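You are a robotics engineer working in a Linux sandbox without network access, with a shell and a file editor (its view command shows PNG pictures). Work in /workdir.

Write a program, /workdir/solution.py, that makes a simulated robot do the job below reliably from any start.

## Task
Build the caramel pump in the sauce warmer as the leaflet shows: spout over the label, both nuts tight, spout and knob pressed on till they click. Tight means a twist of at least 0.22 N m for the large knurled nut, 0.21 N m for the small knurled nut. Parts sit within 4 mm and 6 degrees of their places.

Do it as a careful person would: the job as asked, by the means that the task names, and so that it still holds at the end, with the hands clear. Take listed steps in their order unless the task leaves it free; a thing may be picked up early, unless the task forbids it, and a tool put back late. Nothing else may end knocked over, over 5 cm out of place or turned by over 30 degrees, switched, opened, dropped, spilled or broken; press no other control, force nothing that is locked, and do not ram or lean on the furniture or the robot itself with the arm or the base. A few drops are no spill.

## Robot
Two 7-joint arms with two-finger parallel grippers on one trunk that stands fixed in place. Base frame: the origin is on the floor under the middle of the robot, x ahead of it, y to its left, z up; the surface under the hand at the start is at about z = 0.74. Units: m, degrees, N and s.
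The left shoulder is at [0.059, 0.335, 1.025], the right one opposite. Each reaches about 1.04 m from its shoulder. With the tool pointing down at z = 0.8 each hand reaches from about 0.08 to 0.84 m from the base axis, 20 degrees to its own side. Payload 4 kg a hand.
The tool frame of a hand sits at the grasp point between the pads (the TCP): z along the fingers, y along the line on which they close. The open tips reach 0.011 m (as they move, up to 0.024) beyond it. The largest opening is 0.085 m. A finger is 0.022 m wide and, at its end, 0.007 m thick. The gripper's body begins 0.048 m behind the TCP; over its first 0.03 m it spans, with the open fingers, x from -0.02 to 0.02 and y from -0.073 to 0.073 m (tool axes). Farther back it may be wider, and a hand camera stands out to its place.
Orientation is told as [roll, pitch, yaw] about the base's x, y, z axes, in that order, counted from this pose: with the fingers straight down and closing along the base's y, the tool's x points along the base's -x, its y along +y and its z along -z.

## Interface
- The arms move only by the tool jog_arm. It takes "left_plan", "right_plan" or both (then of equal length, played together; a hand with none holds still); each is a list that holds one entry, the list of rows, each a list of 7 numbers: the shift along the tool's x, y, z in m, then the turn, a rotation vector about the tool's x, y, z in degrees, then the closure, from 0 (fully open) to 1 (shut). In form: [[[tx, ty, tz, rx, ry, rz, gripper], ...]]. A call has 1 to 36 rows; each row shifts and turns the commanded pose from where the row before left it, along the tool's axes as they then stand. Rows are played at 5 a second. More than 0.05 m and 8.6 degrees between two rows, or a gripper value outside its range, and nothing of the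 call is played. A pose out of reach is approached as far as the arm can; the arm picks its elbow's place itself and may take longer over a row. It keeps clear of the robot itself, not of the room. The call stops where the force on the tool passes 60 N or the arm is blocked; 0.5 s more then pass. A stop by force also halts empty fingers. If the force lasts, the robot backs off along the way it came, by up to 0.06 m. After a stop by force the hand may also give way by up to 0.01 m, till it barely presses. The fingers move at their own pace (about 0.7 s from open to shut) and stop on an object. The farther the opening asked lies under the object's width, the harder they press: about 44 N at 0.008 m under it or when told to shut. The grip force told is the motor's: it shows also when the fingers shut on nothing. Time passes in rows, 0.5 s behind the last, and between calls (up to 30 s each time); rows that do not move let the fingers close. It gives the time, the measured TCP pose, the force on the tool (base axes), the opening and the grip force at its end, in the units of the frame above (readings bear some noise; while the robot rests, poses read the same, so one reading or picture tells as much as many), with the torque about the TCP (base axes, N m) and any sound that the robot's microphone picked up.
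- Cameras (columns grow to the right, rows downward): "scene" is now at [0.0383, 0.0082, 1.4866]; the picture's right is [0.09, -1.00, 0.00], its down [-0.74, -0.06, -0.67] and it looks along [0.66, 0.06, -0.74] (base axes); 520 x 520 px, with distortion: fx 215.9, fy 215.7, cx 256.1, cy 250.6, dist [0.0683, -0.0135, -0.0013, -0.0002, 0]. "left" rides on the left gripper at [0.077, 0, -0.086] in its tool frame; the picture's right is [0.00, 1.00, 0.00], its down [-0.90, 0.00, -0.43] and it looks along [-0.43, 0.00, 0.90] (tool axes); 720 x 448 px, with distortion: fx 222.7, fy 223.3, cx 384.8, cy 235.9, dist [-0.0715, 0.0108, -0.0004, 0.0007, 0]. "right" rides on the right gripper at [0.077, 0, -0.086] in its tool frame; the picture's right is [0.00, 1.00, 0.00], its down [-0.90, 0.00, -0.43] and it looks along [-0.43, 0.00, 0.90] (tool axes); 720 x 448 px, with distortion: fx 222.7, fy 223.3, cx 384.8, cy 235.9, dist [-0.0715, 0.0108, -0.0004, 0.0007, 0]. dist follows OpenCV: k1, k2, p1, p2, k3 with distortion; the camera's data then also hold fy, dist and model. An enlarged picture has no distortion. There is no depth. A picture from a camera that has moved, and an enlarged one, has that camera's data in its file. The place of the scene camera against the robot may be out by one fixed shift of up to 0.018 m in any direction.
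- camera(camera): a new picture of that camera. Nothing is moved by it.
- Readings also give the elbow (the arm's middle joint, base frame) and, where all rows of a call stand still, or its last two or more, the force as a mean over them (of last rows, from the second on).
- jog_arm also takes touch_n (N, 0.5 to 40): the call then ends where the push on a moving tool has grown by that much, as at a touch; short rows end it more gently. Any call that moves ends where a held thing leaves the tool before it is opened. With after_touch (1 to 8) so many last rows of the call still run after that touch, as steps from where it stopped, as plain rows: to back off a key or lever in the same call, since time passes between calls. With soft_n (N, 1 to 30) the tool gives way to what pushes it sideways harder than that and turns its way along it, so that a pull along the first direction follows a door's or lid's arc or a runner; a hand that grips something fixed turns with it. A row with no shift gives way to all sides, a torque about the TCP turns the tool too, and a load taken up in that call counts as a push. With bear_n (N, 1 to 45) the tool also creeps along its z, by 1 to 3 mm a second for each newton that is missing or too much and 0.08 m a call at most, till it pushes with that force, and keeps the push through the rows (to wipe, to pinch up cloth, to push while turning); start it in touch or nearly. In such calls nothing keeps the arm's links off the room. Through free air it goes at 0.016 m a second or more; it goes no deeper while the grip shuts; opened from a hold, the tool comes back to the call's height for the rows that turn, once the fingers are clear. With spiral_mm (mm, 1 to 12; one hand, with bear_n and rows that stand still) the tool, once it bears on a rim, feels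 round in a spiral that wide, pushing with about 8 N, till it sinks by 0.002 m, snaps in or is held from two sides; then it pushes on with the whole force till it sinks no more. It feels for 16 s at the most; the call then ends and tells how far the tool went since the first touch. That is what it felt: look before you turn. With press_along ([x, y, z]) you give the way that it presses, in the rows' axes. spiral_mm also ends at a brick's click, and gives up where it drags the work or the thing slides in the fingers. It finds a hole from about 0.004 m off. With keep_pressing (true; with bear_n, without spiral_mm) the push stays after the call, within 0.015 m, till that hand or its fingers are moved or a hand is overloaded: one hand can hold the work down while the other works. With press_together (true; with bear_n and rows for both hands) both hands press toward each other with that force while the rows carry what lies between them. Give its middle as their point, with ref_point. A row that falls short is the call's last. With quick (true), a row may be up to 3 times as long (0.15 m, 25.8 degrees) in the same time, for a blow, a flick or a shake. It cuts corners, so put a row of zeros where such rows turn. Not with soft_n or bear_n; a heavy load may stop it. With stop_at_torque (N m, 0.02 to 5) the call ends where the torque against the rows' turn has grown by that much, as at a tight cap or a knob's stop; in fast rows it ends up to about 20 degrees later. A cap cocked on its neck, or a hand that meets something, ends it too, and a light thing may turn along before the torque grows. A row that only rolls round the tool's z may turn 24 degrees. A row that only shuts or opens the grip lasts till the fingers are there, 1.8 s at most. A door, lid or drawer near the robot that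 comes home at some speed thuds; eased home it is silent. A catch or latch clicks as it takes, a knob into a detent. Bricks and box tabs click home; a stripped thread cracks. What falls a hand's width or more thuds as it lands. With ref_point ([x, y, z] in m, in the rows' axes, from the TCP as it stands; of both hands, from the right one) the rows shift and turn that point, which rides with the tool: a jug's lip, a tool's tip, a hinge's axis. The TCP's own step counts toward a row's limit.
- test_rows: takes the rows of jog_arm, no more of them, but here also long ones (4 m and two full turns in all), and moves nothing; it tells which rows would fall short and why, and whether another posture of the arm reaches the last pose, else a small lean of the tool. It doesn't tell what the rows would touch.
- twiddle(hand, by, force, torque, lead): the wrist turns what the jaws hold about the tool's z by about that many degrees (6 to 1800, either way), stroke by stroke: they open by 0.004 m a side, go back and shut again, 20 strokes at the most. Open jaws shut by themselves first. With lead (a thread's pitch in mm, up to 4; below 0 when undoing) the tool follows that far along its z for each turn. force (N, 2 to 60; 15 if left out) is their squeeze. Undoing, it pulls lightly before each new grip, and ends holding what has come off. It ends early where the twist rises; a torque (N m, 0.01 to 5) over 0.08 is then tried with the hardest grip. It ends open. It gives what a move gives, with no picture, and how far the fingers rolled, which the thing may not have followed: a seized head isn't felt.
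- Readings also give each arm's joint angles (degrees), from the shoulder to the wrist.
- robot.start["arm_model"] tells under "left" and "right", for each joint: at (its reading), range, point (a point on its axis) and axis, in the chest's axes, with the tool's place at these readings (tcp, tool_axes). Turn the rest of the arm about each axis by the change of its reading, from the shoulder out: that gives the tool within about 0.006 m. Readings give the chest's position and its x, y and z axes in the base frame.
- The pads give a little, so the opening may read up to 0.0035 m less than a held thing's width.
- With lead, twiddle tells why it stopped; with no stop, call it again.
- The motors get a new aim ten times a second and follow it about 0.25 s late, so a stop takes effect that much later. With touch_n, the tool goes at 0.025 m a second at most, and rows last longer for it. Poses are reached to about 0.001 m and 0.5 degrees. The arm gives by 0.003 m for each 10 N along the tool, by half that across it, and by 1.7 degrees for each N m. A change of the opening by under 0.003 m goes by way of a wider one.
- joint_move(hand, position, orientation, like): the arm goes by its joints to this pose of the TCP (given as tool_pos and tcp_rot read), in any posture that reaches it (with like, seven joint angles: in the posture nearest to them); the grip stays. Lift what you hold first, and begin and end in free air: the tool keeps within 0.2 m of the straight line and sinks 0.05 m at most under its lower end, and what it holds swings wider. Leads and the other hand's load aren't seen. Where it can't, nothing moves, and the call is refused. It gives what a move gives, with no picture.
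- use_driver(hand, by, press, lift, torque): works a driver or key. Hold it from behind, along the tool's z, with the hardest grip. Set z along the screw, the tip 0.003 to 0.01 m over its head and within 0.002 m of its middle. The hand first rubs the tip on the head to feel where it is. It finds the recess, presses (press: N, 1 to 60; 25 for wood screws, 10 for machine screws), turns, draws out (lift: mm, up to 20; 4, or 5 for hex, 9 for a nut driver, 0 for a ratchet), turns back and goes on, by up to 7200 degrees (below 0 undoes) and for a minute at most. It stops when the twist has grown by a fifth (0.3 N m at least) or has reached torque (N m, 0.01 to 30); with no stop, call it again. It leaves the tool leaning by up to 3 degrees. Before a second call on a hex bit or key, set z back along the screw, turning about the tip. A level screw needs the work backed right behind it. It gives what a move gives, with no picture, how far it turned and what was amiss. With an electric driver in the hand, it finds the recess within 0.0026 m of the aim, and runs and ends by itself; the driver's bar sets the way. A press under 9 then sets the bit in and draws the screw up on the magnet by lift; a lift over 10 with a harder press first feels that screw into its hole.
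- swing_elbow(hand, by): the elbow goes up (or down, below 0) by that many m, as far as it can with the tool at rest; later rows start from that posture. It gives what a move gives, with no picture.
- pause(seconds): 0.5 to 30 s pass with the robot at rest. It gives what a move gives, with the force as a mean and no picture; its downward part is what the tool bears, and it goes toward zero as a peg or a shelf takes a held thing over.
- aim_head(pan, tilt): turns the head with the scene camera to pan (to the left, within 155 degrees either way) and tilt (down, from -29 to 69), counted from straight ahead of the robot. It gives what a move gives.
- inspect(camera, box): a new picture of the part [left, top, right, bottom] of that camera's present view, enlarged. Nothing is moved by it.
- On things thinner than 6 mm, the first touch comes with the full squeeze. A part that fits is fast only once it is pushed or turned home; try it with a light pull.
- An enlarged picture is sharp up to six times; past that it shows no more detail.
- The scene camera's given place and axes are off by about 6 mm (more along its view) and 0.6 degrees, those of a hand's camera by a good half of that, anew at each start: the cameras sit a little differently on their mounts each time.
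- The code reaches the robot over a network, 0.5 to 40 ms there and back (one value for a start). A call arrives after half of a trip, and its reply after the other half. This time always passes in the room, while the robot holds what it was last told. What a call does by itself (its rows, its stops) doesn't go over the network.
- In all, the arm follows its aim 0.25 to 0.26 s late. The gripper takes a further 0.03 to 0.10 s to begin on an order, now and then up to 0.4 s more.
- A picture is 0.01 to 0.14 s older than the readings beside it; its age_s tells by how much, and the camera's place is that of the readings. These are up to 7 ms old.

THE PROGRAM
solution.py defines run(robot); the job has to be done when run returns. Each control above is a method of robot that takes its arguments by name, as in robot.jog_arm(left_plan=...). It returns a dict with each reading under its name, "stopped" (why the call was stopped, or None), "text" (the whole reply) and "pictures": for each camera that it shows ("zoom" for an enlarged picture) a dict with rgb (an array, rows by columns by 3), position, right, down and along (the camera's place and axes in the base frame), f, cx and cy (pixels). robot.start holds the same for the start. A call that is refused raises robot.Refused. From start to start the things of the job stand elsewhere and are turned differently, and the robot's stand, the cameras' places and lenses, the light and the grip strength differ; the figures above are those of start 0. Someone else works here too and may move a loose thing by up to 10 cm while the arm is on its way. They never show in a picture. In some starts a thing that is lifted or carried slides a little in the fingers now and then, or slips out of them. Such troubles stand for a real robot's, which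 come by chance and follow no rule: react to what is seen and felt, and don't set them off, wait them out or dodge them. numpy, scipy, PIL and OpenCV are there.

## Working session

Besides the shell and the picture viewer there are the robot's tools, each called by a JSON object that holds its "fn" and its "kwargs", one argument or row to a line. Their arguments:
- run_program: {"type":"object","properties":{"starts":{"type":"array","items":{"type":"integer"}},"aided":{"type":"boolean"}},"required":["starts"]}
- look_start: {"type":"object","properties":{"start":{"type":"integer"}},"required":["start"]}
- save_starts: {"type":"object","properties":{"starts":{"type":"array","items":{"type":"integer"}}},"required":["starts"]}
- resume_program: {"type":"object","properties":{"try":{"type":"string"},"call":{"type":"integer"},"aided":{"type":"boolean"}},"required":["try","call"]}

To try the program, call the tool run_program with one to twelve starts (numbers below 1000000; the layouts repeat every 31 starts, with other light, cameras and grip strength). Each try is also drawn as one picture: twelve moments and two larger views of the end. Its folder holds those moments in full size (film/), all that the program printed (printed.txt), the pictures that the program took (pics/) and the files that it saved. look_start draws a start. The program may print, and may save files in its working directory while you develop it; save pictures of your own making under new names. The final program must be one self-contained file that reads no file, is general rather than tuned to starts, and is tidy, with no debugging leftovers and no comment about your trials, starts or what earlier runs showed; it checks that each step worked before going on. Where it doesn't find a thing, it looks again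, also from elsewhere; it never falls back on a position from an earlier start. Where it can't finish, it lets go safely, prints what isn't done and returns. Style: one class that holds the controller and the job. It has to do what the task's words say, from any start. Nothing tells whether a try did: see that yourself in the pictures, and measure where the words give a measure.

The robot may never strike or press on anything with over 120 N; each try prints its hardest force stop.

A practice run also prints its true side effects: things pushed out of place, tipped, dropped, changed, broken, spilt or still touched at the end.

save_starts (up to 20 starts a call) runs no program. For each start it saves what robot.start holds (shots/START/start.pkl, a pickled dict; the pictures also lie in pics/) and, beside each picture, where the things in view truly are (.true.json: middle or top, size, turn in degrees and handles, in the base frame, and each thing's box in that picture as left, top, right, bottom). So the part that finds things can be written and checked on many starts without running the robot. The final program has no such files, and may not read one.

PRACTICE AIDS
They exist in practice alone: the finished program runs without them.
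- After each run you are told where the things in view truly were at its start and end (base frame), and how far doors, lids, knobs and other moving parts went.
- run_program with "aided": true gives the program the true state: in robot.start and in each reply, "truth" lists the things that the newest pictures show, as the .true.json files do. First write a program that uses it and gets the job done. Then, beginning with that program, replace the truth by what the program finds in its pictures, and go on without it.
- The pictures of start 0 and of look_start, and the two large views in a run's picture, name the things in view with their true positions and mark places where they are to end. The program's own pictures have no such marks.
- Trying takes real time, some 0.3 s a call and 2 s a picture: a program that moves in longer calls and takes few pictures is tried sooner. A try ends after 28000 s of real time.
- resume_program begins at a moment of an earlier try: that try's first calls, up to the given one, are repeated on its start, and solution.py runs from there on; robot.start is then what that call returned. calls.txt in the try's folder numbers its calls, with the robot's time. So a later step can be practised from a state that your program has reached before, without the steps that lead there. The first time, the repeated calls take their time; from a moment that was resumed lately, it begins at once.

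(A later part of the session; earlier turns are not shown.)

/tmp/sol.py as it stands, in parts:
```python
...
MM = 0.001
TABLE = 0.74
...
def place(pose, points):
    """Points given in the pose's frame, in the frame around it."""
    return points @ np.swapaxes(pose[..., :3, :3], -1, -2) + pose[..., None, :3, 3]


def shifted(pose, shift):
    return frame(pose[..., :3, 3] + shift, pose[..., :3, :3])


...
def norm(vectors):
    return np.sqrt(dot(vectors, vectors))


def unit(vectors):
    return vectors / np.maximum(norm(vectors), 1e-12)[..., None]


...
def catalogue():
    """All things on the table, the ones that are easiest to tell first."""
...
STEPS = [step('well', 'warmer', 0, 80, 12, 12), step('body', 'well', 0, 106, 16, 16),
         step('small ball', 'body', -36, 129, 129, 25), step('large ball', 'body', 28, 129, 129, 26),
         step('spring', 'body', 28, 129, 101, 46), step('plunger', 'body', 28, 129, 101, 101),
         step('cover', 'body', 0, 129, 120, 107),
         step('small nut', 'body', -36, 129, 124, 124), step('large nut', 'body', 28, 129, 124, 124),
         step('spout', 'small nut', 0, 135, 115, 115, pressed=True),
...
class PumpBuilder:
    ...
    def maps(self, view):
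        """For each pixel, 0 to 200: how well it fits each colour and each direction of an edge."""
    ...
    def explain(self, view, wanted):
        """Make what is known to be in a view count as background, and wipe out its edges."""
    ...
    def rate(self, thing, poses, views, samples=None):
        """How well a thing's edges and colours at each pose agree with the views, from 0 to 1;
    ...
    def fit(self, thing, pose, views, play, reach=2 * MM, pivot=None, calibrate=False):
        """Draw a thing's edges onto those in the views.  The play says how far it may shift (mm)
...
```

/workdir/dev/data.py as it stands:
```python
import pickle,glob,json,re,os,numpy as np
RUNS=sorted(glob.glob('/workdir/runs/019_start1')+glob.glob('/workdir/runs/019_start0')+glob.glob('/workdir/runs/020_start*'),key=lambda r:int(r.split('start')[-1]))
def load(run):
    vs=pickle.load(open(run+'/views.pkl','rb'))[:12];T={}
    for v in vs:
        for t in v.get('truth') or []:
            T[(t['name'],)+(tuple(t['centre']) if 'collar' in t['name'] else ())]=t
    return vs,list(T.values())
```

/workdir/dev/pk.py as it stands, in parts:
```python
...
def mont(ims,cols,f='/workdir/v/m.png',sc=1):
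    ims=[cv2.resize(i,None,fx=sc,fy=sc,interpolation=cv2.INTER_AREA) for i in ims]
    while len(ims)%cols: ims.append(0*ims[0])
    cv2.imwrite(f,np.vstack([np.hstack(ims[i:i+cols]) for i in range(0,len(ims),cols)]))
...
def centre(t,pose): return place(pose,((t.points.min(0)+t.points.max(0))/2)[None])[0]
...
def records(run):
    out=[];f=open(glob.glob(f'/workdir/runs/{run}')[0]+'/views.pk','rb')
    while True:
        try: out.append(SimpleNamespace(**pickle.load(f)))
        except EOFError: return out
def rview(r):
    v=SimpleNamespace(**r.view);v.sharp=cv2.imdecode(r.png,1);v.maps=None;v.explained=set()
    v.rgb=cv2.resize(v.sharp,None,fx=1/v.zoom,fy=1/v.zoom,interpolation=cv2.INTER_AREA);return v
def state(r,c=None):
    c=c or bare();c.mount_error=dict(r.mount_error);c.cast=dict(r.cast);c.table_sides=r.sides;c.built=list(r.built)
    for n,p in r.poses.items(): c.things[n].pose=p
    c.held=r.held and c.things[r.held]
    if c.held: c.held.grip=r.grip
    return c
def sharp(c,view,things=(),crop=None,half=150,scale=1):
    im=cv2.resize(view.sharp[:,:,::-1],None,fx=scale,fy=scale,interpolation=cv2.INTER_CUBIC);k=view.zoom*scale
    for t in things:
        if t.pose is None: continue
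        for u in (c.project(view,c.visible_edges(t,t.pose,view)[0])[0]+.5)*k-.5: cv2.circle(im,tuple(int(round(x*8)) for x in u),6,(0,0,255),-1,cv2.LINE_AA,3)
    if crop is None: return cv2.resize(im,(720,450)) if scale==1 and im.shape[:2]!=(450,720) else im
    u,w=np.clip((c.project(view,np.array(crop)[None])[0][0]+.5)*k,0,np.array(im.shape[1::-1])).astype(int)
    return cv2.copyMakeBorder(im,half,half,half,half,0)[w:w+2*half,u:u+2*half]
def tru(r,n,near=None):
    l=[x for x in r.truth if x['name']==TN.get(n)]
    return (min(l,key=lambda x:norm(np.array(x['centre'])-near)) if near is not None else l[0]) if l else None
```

View /workdir/v/m.png

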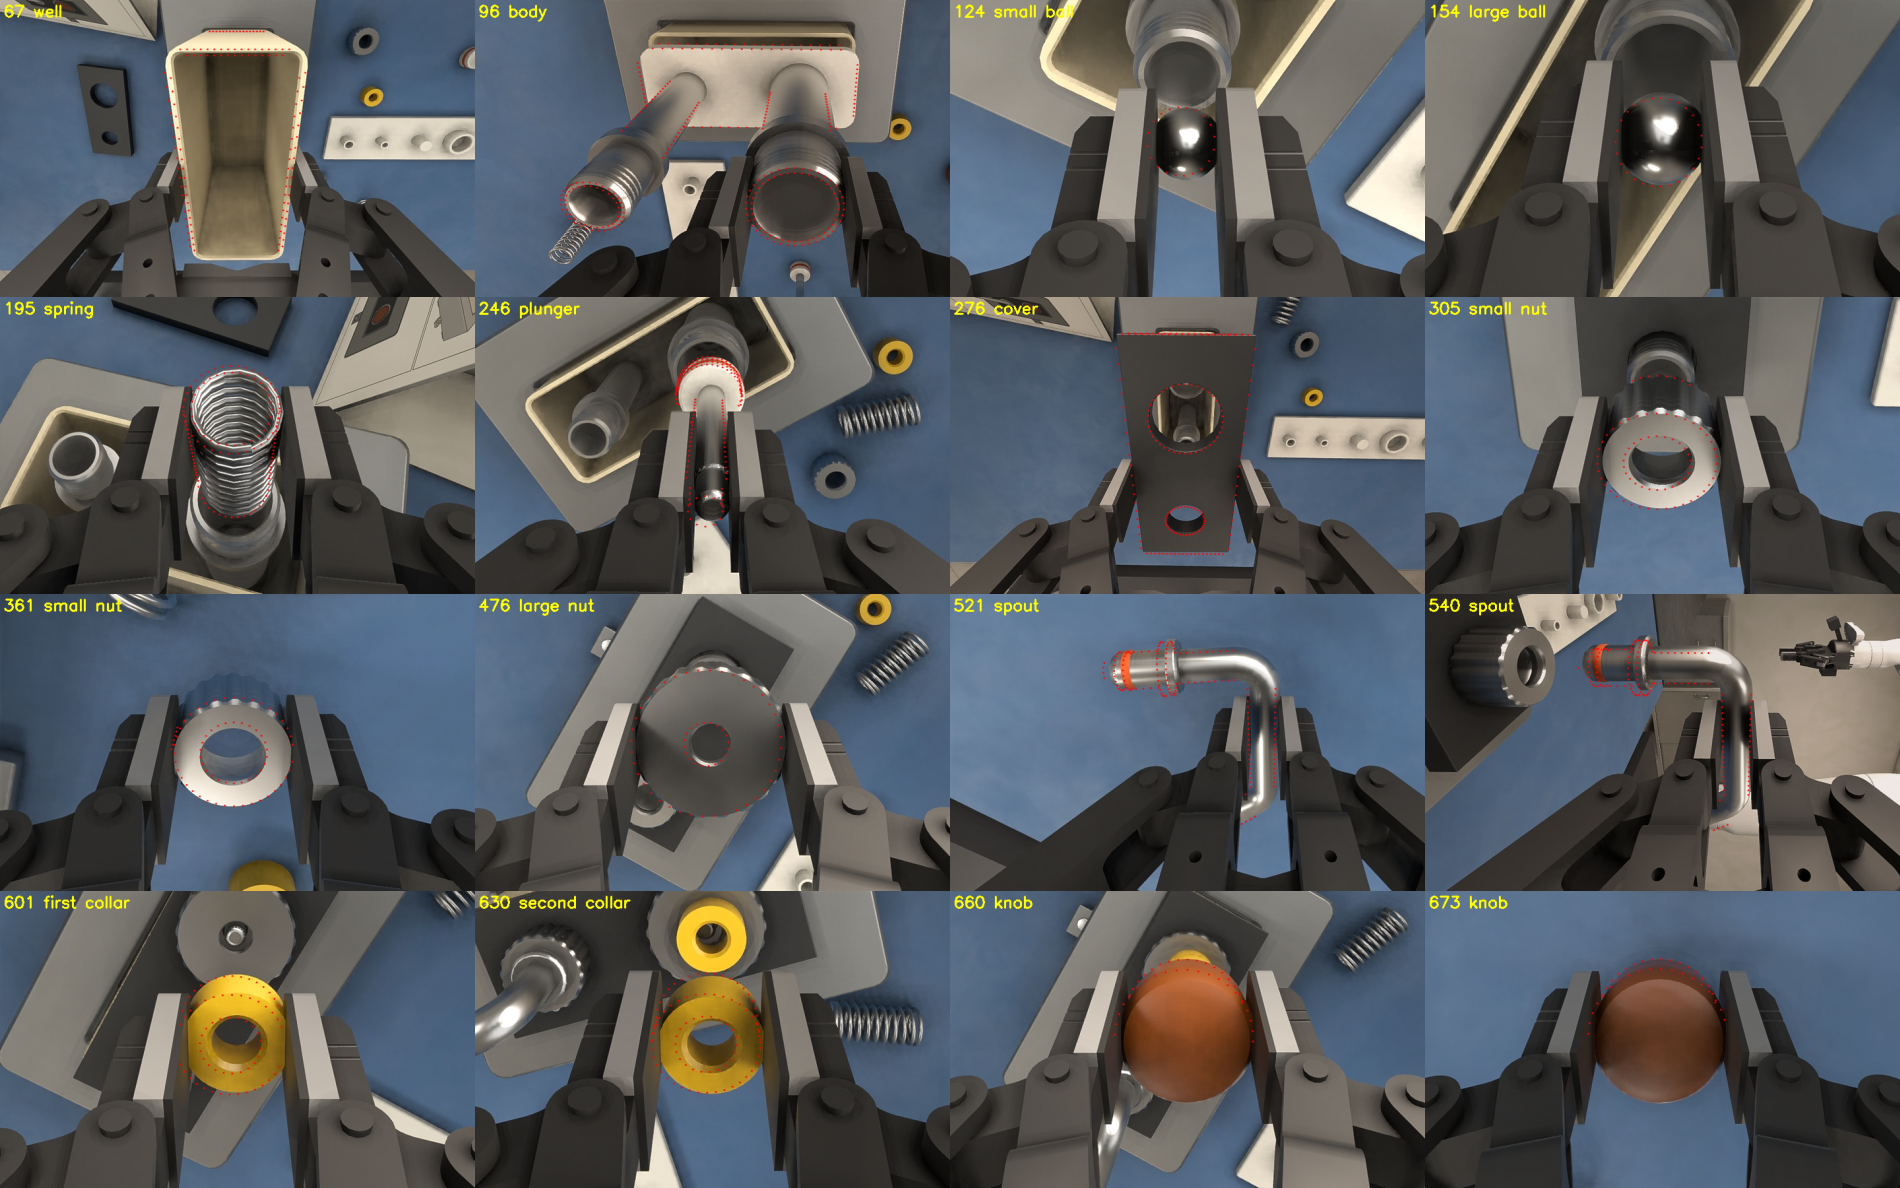

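```bash
cd /workdir && cat > dev/h1.py <<'E'
from pk import *
S=np.arange(-9,10,1.5)
print(' '*40,S)
for run in sys.argv[1:]:
    R=records(run);seen={}
    for i,r in enumerate(R):
        if r.tag[0]=='look_in_hand' and R[i-1].tag[0]=='pick':
            seen[r.held]=seen.get(r.held,0)+1
            if seen[r.held]>3: continue
            c=state(r);v=rview(r);t=c.held;P=r.tool@t.grip;c.explain(v,t)
            tr=tru(r,t.name,centre(t,P));e=(centre(t,P)-tr['centre'])*1e3 if tr else None
            d0=r.tool[:3,:3]@unit(-R[i-1].tool[2,:3]*[1,0,1])
            ra=c.rate(t,shifted(P,S[:,None]*MM*d0),[v])
            print(f'{run[4:]:8} {r.n:4} {t.name:13}',f'{S[ra.argmax()]:5}',' '.join(f'{x*100:3.0f}' for x in ra),e.round(1) if tr else '',(-R[i-1].tool[2,:3]).round(2))
E
python3 dev/h1.py 024_start0 024_start3 024_start22 024_start5 021_start5 021_start22 021_start0
```

```text
                                         [-9.  -7.5 -6.  -4.5 -3.  -1.5  0.   1.5  3.   4.5  6.   7.5  9. ]
start0     67 well            3.0  46  52  54  58  62  65  66  68  70  69  63  49  49 [-0.7 -0.3 -0.5] [-0. -0.  1.]
start0     96 body            0.0  34  36  38  41  47  53  58  57  54  53  51  47  43 [ 0.2 -0.1  0.1] [-0. -0.  1.]
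start0    124 small ball     -7.5  14  15  14  14  12  12  11  10  10  10   9   8   8 [-0.7 -0.3 -1. ] [-0.    0.01  1.  ]
start0    154 large ball     -9.0  11  10  10   9   9  10  11  10  10   9   8   8   8 [ 0.2 -0.6  0.2] [-0.18  0.    0.98]
start0    195 spring          1.5   5   5   6   7   9  10  12  14  14  12  11  10  10 [-0.1 -1.1  0.9] [ 0.5  -0.    0.87]
start0    246 plunger         0.0  19  19  19  19  19  19  19  19  19  19  19  19  19 [0.4 0.1 0.4] [-0.17 -0.01  0.99]
start0    276 cover           3.0  27  26  29  29  33  45  54  60  60  52  40  38  37 [ 0.7 -0.1  0.5] [-0. -0.  1.]
start0    305 small nut       9.0  10  10  10  13  15  18  18  18  18  15  14  13  29 [0.5 0.6 0.3] [ 0. -0.  1.]
start0    379 small nut       9.0  10  10  12  15  17  18  19  18  16  15  13  13  30 [ 0.8 -0.4 -0.5] [ 0.01 -0.    1.  ]
start0    476 large nut      -1.5  23  24  26  28  30  32  30  28  29  29  26  25  24 [ 0.1  0.5 -0.2] [-0.34  0.    0.94]
start0    521 spout           4.5  11  12  13  16  22  27  31  33  36  38  35  32  27 [-3.1  0.6  0.1] [ 0.01 -0.    1.  ]
start0    540 spout           4.5  11  11  12  15  17  19  22  27  32  34  32  29  28 [-1.9  1.3 -2.6] [0.   0.11 0.99]
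start0    601 first collar    0.0   5   6   6   8   9  12  13  13  12  11  11  10  10 [-0.3 -0.2  0.7] [-0.18 -0.01  0.98]
start0    630 second collar   0.0  17  20  23  29  35  37  39  38  37  33  30  29  27 [-0.3  1.6  1.3] [-0.18 -0.    0.98]
start0    660 knob            7.5  14  14  15  15  16  16  16  16  16  16  16  17  17 [ 0.3 -0.   0.5] [-0.34 -0.    0.94]
start0    691 knob            7.5  14  15  15  16  16  16  16  16  16  16  16  16  16 [ 0.5  0.3 -0.3] [-0.35  0.    0.94]
start0    723 knob            7.5  14  15  16  17  18  17  17  17  18  16  18  18  18 [0.2 0.2 0.2] [-0.35 -0.    0.94]
start3     71 well            4.5  41  44  45  50  52  52  53  52  55  59  54  49  45 [-0.6 -0.1  1. ] [0. 0. 1.]
start3     93 body           -1.5  39  41  41  47  58  62  55  50  43  37  33  35  36 [ 0.   0.8 -0.3] [0.26 0.01 0.97]
start3    120 small ball     -6.0  12  14  18  16  14  14  15  14  11  10  11  11   9 [ 0.1  0.3 -0.5] [-0.01  0.    1.  ]
start3    150 large ball     -1.5  11  12  13  15  21  25  22  16  11  10  10  12  13 [-0.5  0.4 -0.3] [0.18 0.   0.98]
start3    175 spring         -3.0   8   8   8   8   9   9   9   9   8   8   7   7   6 [-0.3 -0.4 -0.4] [-0.21  0.01  0.98]
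start3    206 plunger         1.5  20  20  19  19  19  19  20  20  20  19  19  19  19 [-0.4 -0.9 -0.7] [-0.17  0.01  0.99]
start22    70 well           -3.0  50  51  55  58  60  58  57  59  56  54  51  49  47 [ 0.1  0.3 -0.1] [0. 0. 1.]
start22    99 body            1.5  31  32  36  41  48  57  62  62  60  60  57  53  49 [-0.7  1.2  0. ] [-0.01 -0.    1.  ]
start22   125 small ball     -3.0  12  13  14  17  20  17  14  13  13  12  13  13  11 [-1.1  0.1 -1.2] [0. 0. 1.]
start22   153 large ball     -1.5   9   9  10   9  10  10   9   8   8   8   8   8   7 [-1.3 -0.6  0.5] [-0.17 -0.    0.99]
start22   180 spring          1.5   5   5   6   7   8   9  10  14  13  12  10   8   8 [ 0.5  0.6 -0.8] [ 0.49 -0.01  0.87]
start22   242 spring         -7.5  14  15  14  14  12  12  12  11  11  11  12  12  11 [-0.1 -0.2  1.3] [-0.5  -0.    0.87]
start22   275 plunger         1.5  20  21  21  21  23  22  23  23  21  21  20  18  17 [-0.8  0.  -0.3] [-0.    0.01  1.  ]
start5     74 well            3.0  51  55  56  58  57  61  64  65  66  62  58  54  54 [ 0.1 -0.2  0.5] [-0. -0.  1.]
start5    100 body           -1.5  37  39  43  47  52  55  55  53  52  50  48  47  43 [-0.4 -0.1 -0.8] [-0.51  0.    0.86]
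start5     70 well            3.0  45  49  53  56  56  59  57  60  63  62  56  51  48 [ 0.1 -0.3  0.2] [-0.  0.  1.]
start5    101 well           -1.5  47  49  51  57  59  60  59  58  58  48  43  39  38 [ 0.8 -0.  -3.7] [-0.   -0.02  1.  ]
start5    126 body            0.0  35  37  41  45  47  50  51  49  47  46  45  45  43 [ 0.1 -0.9 -0.4] [-0.5   0.01  0.87]
start5    155 small ball     -1.5  12  14  15  15  15  16  15  15  12  10  10   9  10 [-1.6 -0.5 -0.2] [0. 0. 1.]
start5    176 large ball     -1.5   9   9  10  12  11  12   9   9   8   8   8   8   9 [1.  0.5 0.3] [-0.17  0.    0.99]
start22    71 well            3.0  49  53  59  62  60  60  60  60  63  59  54  53  50 [-0.4 -0.2  0.6] [0. 0. 1.]
start22    97 body           -1.5  39  42  47  53  60  62  60  59  57  53  48  45  42 [-0.1 -0.2 -0.9] [-0. -0.  1.]
start22   125 small ball     -6.0  16  20  21  17  15  15  13  13  13  13  10  10   9 [ 1.4  0.4 -0.5] [-0.01  0.    1.  ]
start22   148 large ball     -1.5   9   9  10   9   9  10   9   8   8   7   7   7   7 [-1.1 -0.4 -0.5] [-0.17  0.    0.99]
start0     75 well            4.5  19  20  24  28  33  37  54  62  68  68  68  67  66 [-0.2  0.4 -2.1] [-0.5  -0.    0.87]
```

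```bash
cd /workdir && cat > dev/v2.py <<'E'
from pk import *
ims=[]
for r in records(sys.argv[1]):
    if 'review' in r.tag and int(sys.argv[2])<=r.n<=int(sys.argv[3]):
        c=state(r);v=rview(r);part=[s.part for s in STEPS if s.part not in r.built][0]
        if 'tighten' in r.tag or 'nut' in (r.built or [''])[-1] and 'install' not in r.tag and r.poses[part][2,3]<.8: part=r.built[-1]
        im=sharp(c,v,[c.things[part]]);cv2.putText(im,f'{r.n} {part}',(5,25),0,.8,(0,255,255),2);ims.append(im)
print(len(ims));mont(ims[:16],4,sc=.66)
E
python3 dev/v2.py 024_start0 130 520; grep twiddle runs/024_start0/calls.txt | cut -c1-400; grep "'twiddle'" runs/024_start0/trace.txt | cut -c1-700
```

```text
18
450 785.1 s twiddle
452 824.3 s twiddle
498 959.6 s twiddle
500 997.9 s twiddle
(450, 'twiddle', 'tighten', {'hand': 'right', 'by': 1800, 'lead': 2.4, 'torque': 0.3}, {'stopped': None, 'time_s': 785.1, 'right_tool_pos': [0.574, 0.0398, 0.8839], 'right_tcp_rot': [-0.1, -0.1, 55.5], 'right_wrist_force': [-0.4, -0.2, 0.7], 'right_mean force': [0.15, -0.05, -0.01], 'right_wrist_torque': [0.04, 0.0, 0.0], 'right_opening': 0.0468, 'right_finger_force': 0.1, 'right_joint angles': [44.8, 52.7, 22.6, 55.4, -18.4, 74.6, -150.1], 'right_elbow': [0.302, -0.0967, 1.276]})
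(452, 'twiddle', 'tighten', {'hand': 'right', 'by': 1800, 'lead': 2.4, 'torque': 0.3}, {'stopped': 'the twist at the wrist rose to the torque asked for', 'time_s': 824.3, 'right_tool_pos': [0.5749, 0.0407, 0.8856], 'right_tcp_rot': [0.1, 0.3, -137.6], 'right_wrist_force': [-0.1, -0.8, -0.3], 'right_mean force': [-0.31, 0.0, 0.08], 'right_wrist_torque': [0.01, 0.0, -0.02], 'right_opening': 0.0461, 'right_finger_force': 0.1, 'right_joint angles': [31.3, 52.6, -10.9, 54.2, 9.1, 73.6, 1.8], 'right_elbow': [0.3506, -0.1574, 1.2849]})
(498, 'twiddle', 'tighten', {'hand': 'right', 'by': 1800, 'lead': 2.4, 'torque': 0.3}, {'stopped': None, 'time_s': 959.6, 'right_tool_pos': [0.6394, 0.041, 0.8827], 'right_tcp_rot': [0.1, -0.1, 50.3], 'right_wrist_force': [0.4, 0.2, -0.5], 'right_mean force': [0.26, -0.18, 0.1], 'right_wrist_torque': [-0.02, 0.01, 0.05], 'right_opening': 0.0643, 'right_finger_force': 0.2, 'right_joint angles': [36.9, 62.9, 18.2, 32.3, -16.3, 86.1, -156.9], 'right_elbow': [0.3623, -0.1092, 1.2157]})
(500, 'twiddle', 'tighten', {'hand': 'right', 'by': 1800, 'lead': 2.4, 'torque': 0.3}, {'stopped': 'the twist at the wrist rose to the torque asked for', 'time_s': 997.9, 'right_tool_pos': [0.6372, 0.0385, 0.8832], 'right_tcp_rot': [0.2, 0.2, -113.9], 'right_wrist_force': [0.1, 0.5, 0.3], 'right_mean force': [0.25, 0.47, 0.18], 'right_wrist_torque': [0.03, 0.0, 0.0], 'right_opening': 0.0642, 'right_finger_force': 0.2, 'right_joint angles': [30.1, 62.2, -9.6, 33.7, 8.6, 84.2, 30.7], 'right_elbow': [0.3837, -0.1503, 1.2228]})
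```

View /workdir/v/m.png

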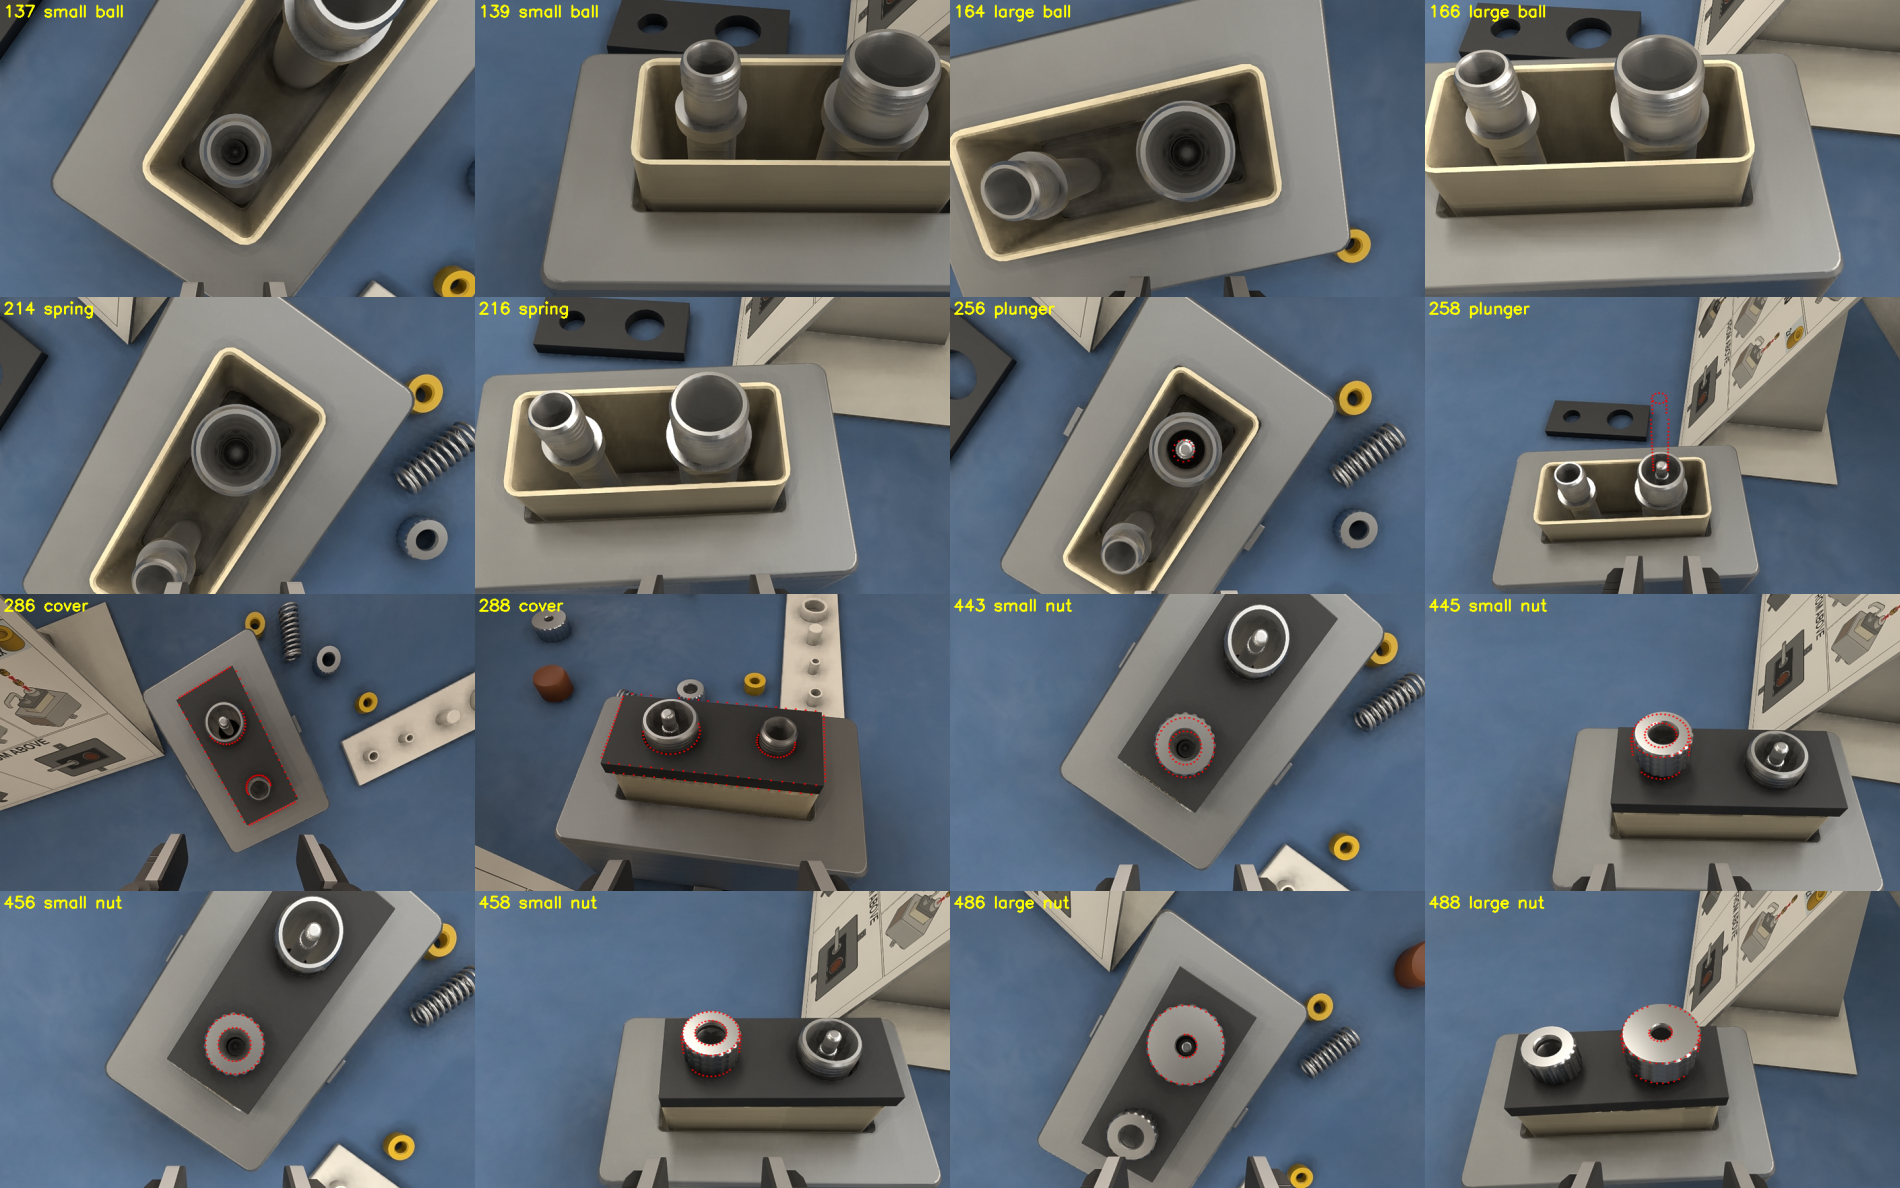

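```bash
cd /workdir && cat > dev/h2.py <<'E'
from pk import *
RISE=(-14,-9,-5,0,5,9,13,17,22)
def pairs(run):
    R=records(run)
    for a,b in zip(R,R[1:]):
        if 'review' in a.tag and 'review' in b.tag and b.n-a.n<=3 and a.built==b.built and all(np.array_equal(a.poses[n],b.poses[n]) for n in a.poses):
            part=min((n for n,p in b.poses.items() if p is not None and n in [s.part for s in STEPS]),key=lambda n:norm(place(b.poses[n],CAT[n].points).clip([0,0,TABLE+.08],9).mean(0)-b.points))
            yield a,b,part
CAT={t.name:t for t in catalogue()}
if __name__=='__main__':
  for run in sys.argv[1:]:
    for a,b,part in pairs(run):
        c=state(b);views=[rview(a),rview(b)];t=c.things[part];seat=t.pose
        if part in('small ball','large ball','spring'): continue
        for v in views: c.maps(v)[0]=200
        poses=np.array([c.fit(t,shifted(seat,r*MM*Z),views,(1,1,.1,.1,.1,1.5),1.5*MM) for r in RISE])
        ra=c.rate(t,poses,views);rs=c.rate(t,poses,views[1:]);tr=tru(b,part,centre(t,seat))
        print(f'{run[4:]:8} {b.n:4} {part:13}',' '.join(f'{x*100:3.0f}' for x in ra),'|',' '.join(f'{x*100:3.0f}' for x in rs),((centre(t,poses[3])-tr['centre'])*1e3).round(1) if tr else '')
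E
python3 dev/h2.py 024_start0 024_start3 024_start22 024_start5 021_start5
```

```text
start0     79 well           57  64  82  91  84  60  41  31  25 |  32  37  72  89  78  43  18  17  16 [ 1.1 -0.3  0. ]
start0    110 body           52  64  72  76  57  53  48  43  39 |  20  37  59  68  19  19  18  19  23 [-0.1 -0.3  0.4]
start0    258 plunger        15  17  19  20  18  18  18  39  40 |   7   9  10  10   9  10   9  26  24 [ 0.5 -1.4 55. ]
start0    288 cover          36  60  76  87  64  58  46  36  22 |   3  44  65  83  47  47  36  26  13 [ 0.  -0.4 -0.1]
start0    445 small nut      49  59  71  86  73  60  52  47  43 |  23  26  52  80  56  32  20  17  21 [ 0.5 -0.3  0.1]
start0    458 small nut      66  69  77  86  71  61  51  46  43 |  10  46  60  81  50  34  18  17  19 [ 0.3 -0.2  0.1]
start0    488 large nut      59  58  71  85  69  57  57  47  43 |  42  27  50  78  46  20  26  19  15 [ 0.5 -0.4  0. ]
start0    506 large nut      55  62  69  84  67  59  51  44  33 |  13  43  49  77  44  29  25  21  16 [ 1.4 -0.2  0. ]
start0    585 spout          25  24  27  38  35  27  25  24  20 |  25  22  28  42  33  15  13  14   9 [-1.1  6.1 -1. ]
start0    616 first collar    0  76  83  90  72  59  54  49  37 |   0  53  70  86  49  26  21  21   8 [ 0.4 -0.8  0. ]
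start0    645 second collar  70  71  79  83  66  58  54  49  34 |  32  52  67  74  39  26  22  18   5 [ 1.2 -0.8 -0. ]
start3     80 well           54  66  85  88  77  50  38  31  23 |  27  39  80  87  76  30  17  16  15 [-0.6  0.1 -0.1]
start3    104 body           52  64  73  77  54  53  47  41  35 |  19  40  58  70  18  19  21  18  20 [-0.2 -0.1  0.4]
start3    221 plunger        12  14  14  14  11  12  12  32  35 |   6   6   7   7   6   7   6  18  16 [ 0.8 -1.4 55. ]
start22    82 well           62  66  86  93  83  61  48  38  28 |  40  39  78  91  77  44  29  23  18 [-0.6 -0.3 -0. ]
start22   112 body           53  60  70  78  64  52  48  46  41 |  20  39  60  76  38  19  18  22  23 [-0.3 -0.3  0.5]
start22   290 plunger        14  15  15  16  15  16  16  41  40 |   7   8   8   9   9   9   9  30  26 [-0.6  0.2 55. ]
start5     86 well           61  65  87  93  80  53  41  33  28 |  35  38  80  90  68  28  17  17  16 [ 0.4 -0.1 -0. ]
start5    110 body           54  66  73  76  57  54  49  44  37 |  22  40  57  64  17  18  20  20  18 [ 0.5 -0.2  0.4]
start5     86 well           62  64  84  91  73  48  45  37  27 |  37  35  74  86  58  22  25  20  15 [ 0.3 -0.6  0. ]
start5    110 well           64  65  81  91  83  53  48  38  31 |  40  35  67  88  76  27  29  23  16 [ 0.9 -0.6  0. ]
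start5    136 body           50  62  74  79  59  51  49  48  41 |  24  39  65  73  31  18  27  33  27 [0.9 0.1 0.4]
```

```bash
cd /workdir && cat > dev/v3.py <<'E'
from pk import *
R=records('024_start0');ims=[]
for i,r in enumerate(R):
    if r.n in (508,527,583,585) or (r.tag[0]=='pick' and 508<r.n<540):
        c=state(r);v=rview(r);t=c.things['spout']
        if r.n in(508,527): t.pose=R[i+1].poses['spout']
        if r.n>580: t.pose=R[i+2].poses['spout']
        ims.append(sharp(c,v,[t],centre(t,t.pose),310,2 if r.tag[0]!='pick' else 1.3));print(r.n,r.tag[:2],tru(r,'spout'))
mont(ims,3)
E
python3 dev/v3.py
```

```text
508 ['look', 'look_either'] {'name': 'pump spout', 'centre': [0.683, -0.363, 0.749], 'size': [0.021, 0.1, 0.065], 'yaw': 128.0, 'tilt': 97, 'foot_top_z': [0.735, 0.764]}
510 ['pick', 'pick'] {'name': 'pump spout', 'centre': [0.683, -0.363, 0.749], 'size': [0.021, 0.1, 0.065], 'yaw': 128.0, 'tilt': 97, 'foot_top_z': [0.735, 0.764]}
527 ['look', 'look_either'] {'name': 'pump spout', 'centre': [0.374, -0.046, 0.749], 'size': [0.021, 0.1, 0.065], 'yaw': 135.0, 'tilt': 97, 'foot_top_z': [0.735, 0.764]}
530 ['pick', 'pick'] {'name': 'pump spout', 'centre': [0.374, -0.046, 0.749], 'size': [0.021, 0.1, 0.065], 'yaw': 135.0, 'tilt': 97, 'foot_top_z': [0.735, 0.764]}
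583 ['look', 'look_either'] {'name': 'pump spout', 'centre': [0.535, 0.032, 0.888], 'size': [0.021, 0.1, 0.065], 'yaw': -79.0, 'tilt': 0, 'foot_top_z': [0.855, 0.92]}
585 ['look', 'look_either'] {'name': 'pump spout', 'centre': [0.535, 0.032, 0.888], 'size': [0.021, 0.1, 0.065], 'yaw': -79.0, 'tilt': 0, 'foot_top_z': [0.855, 0.92]}
```

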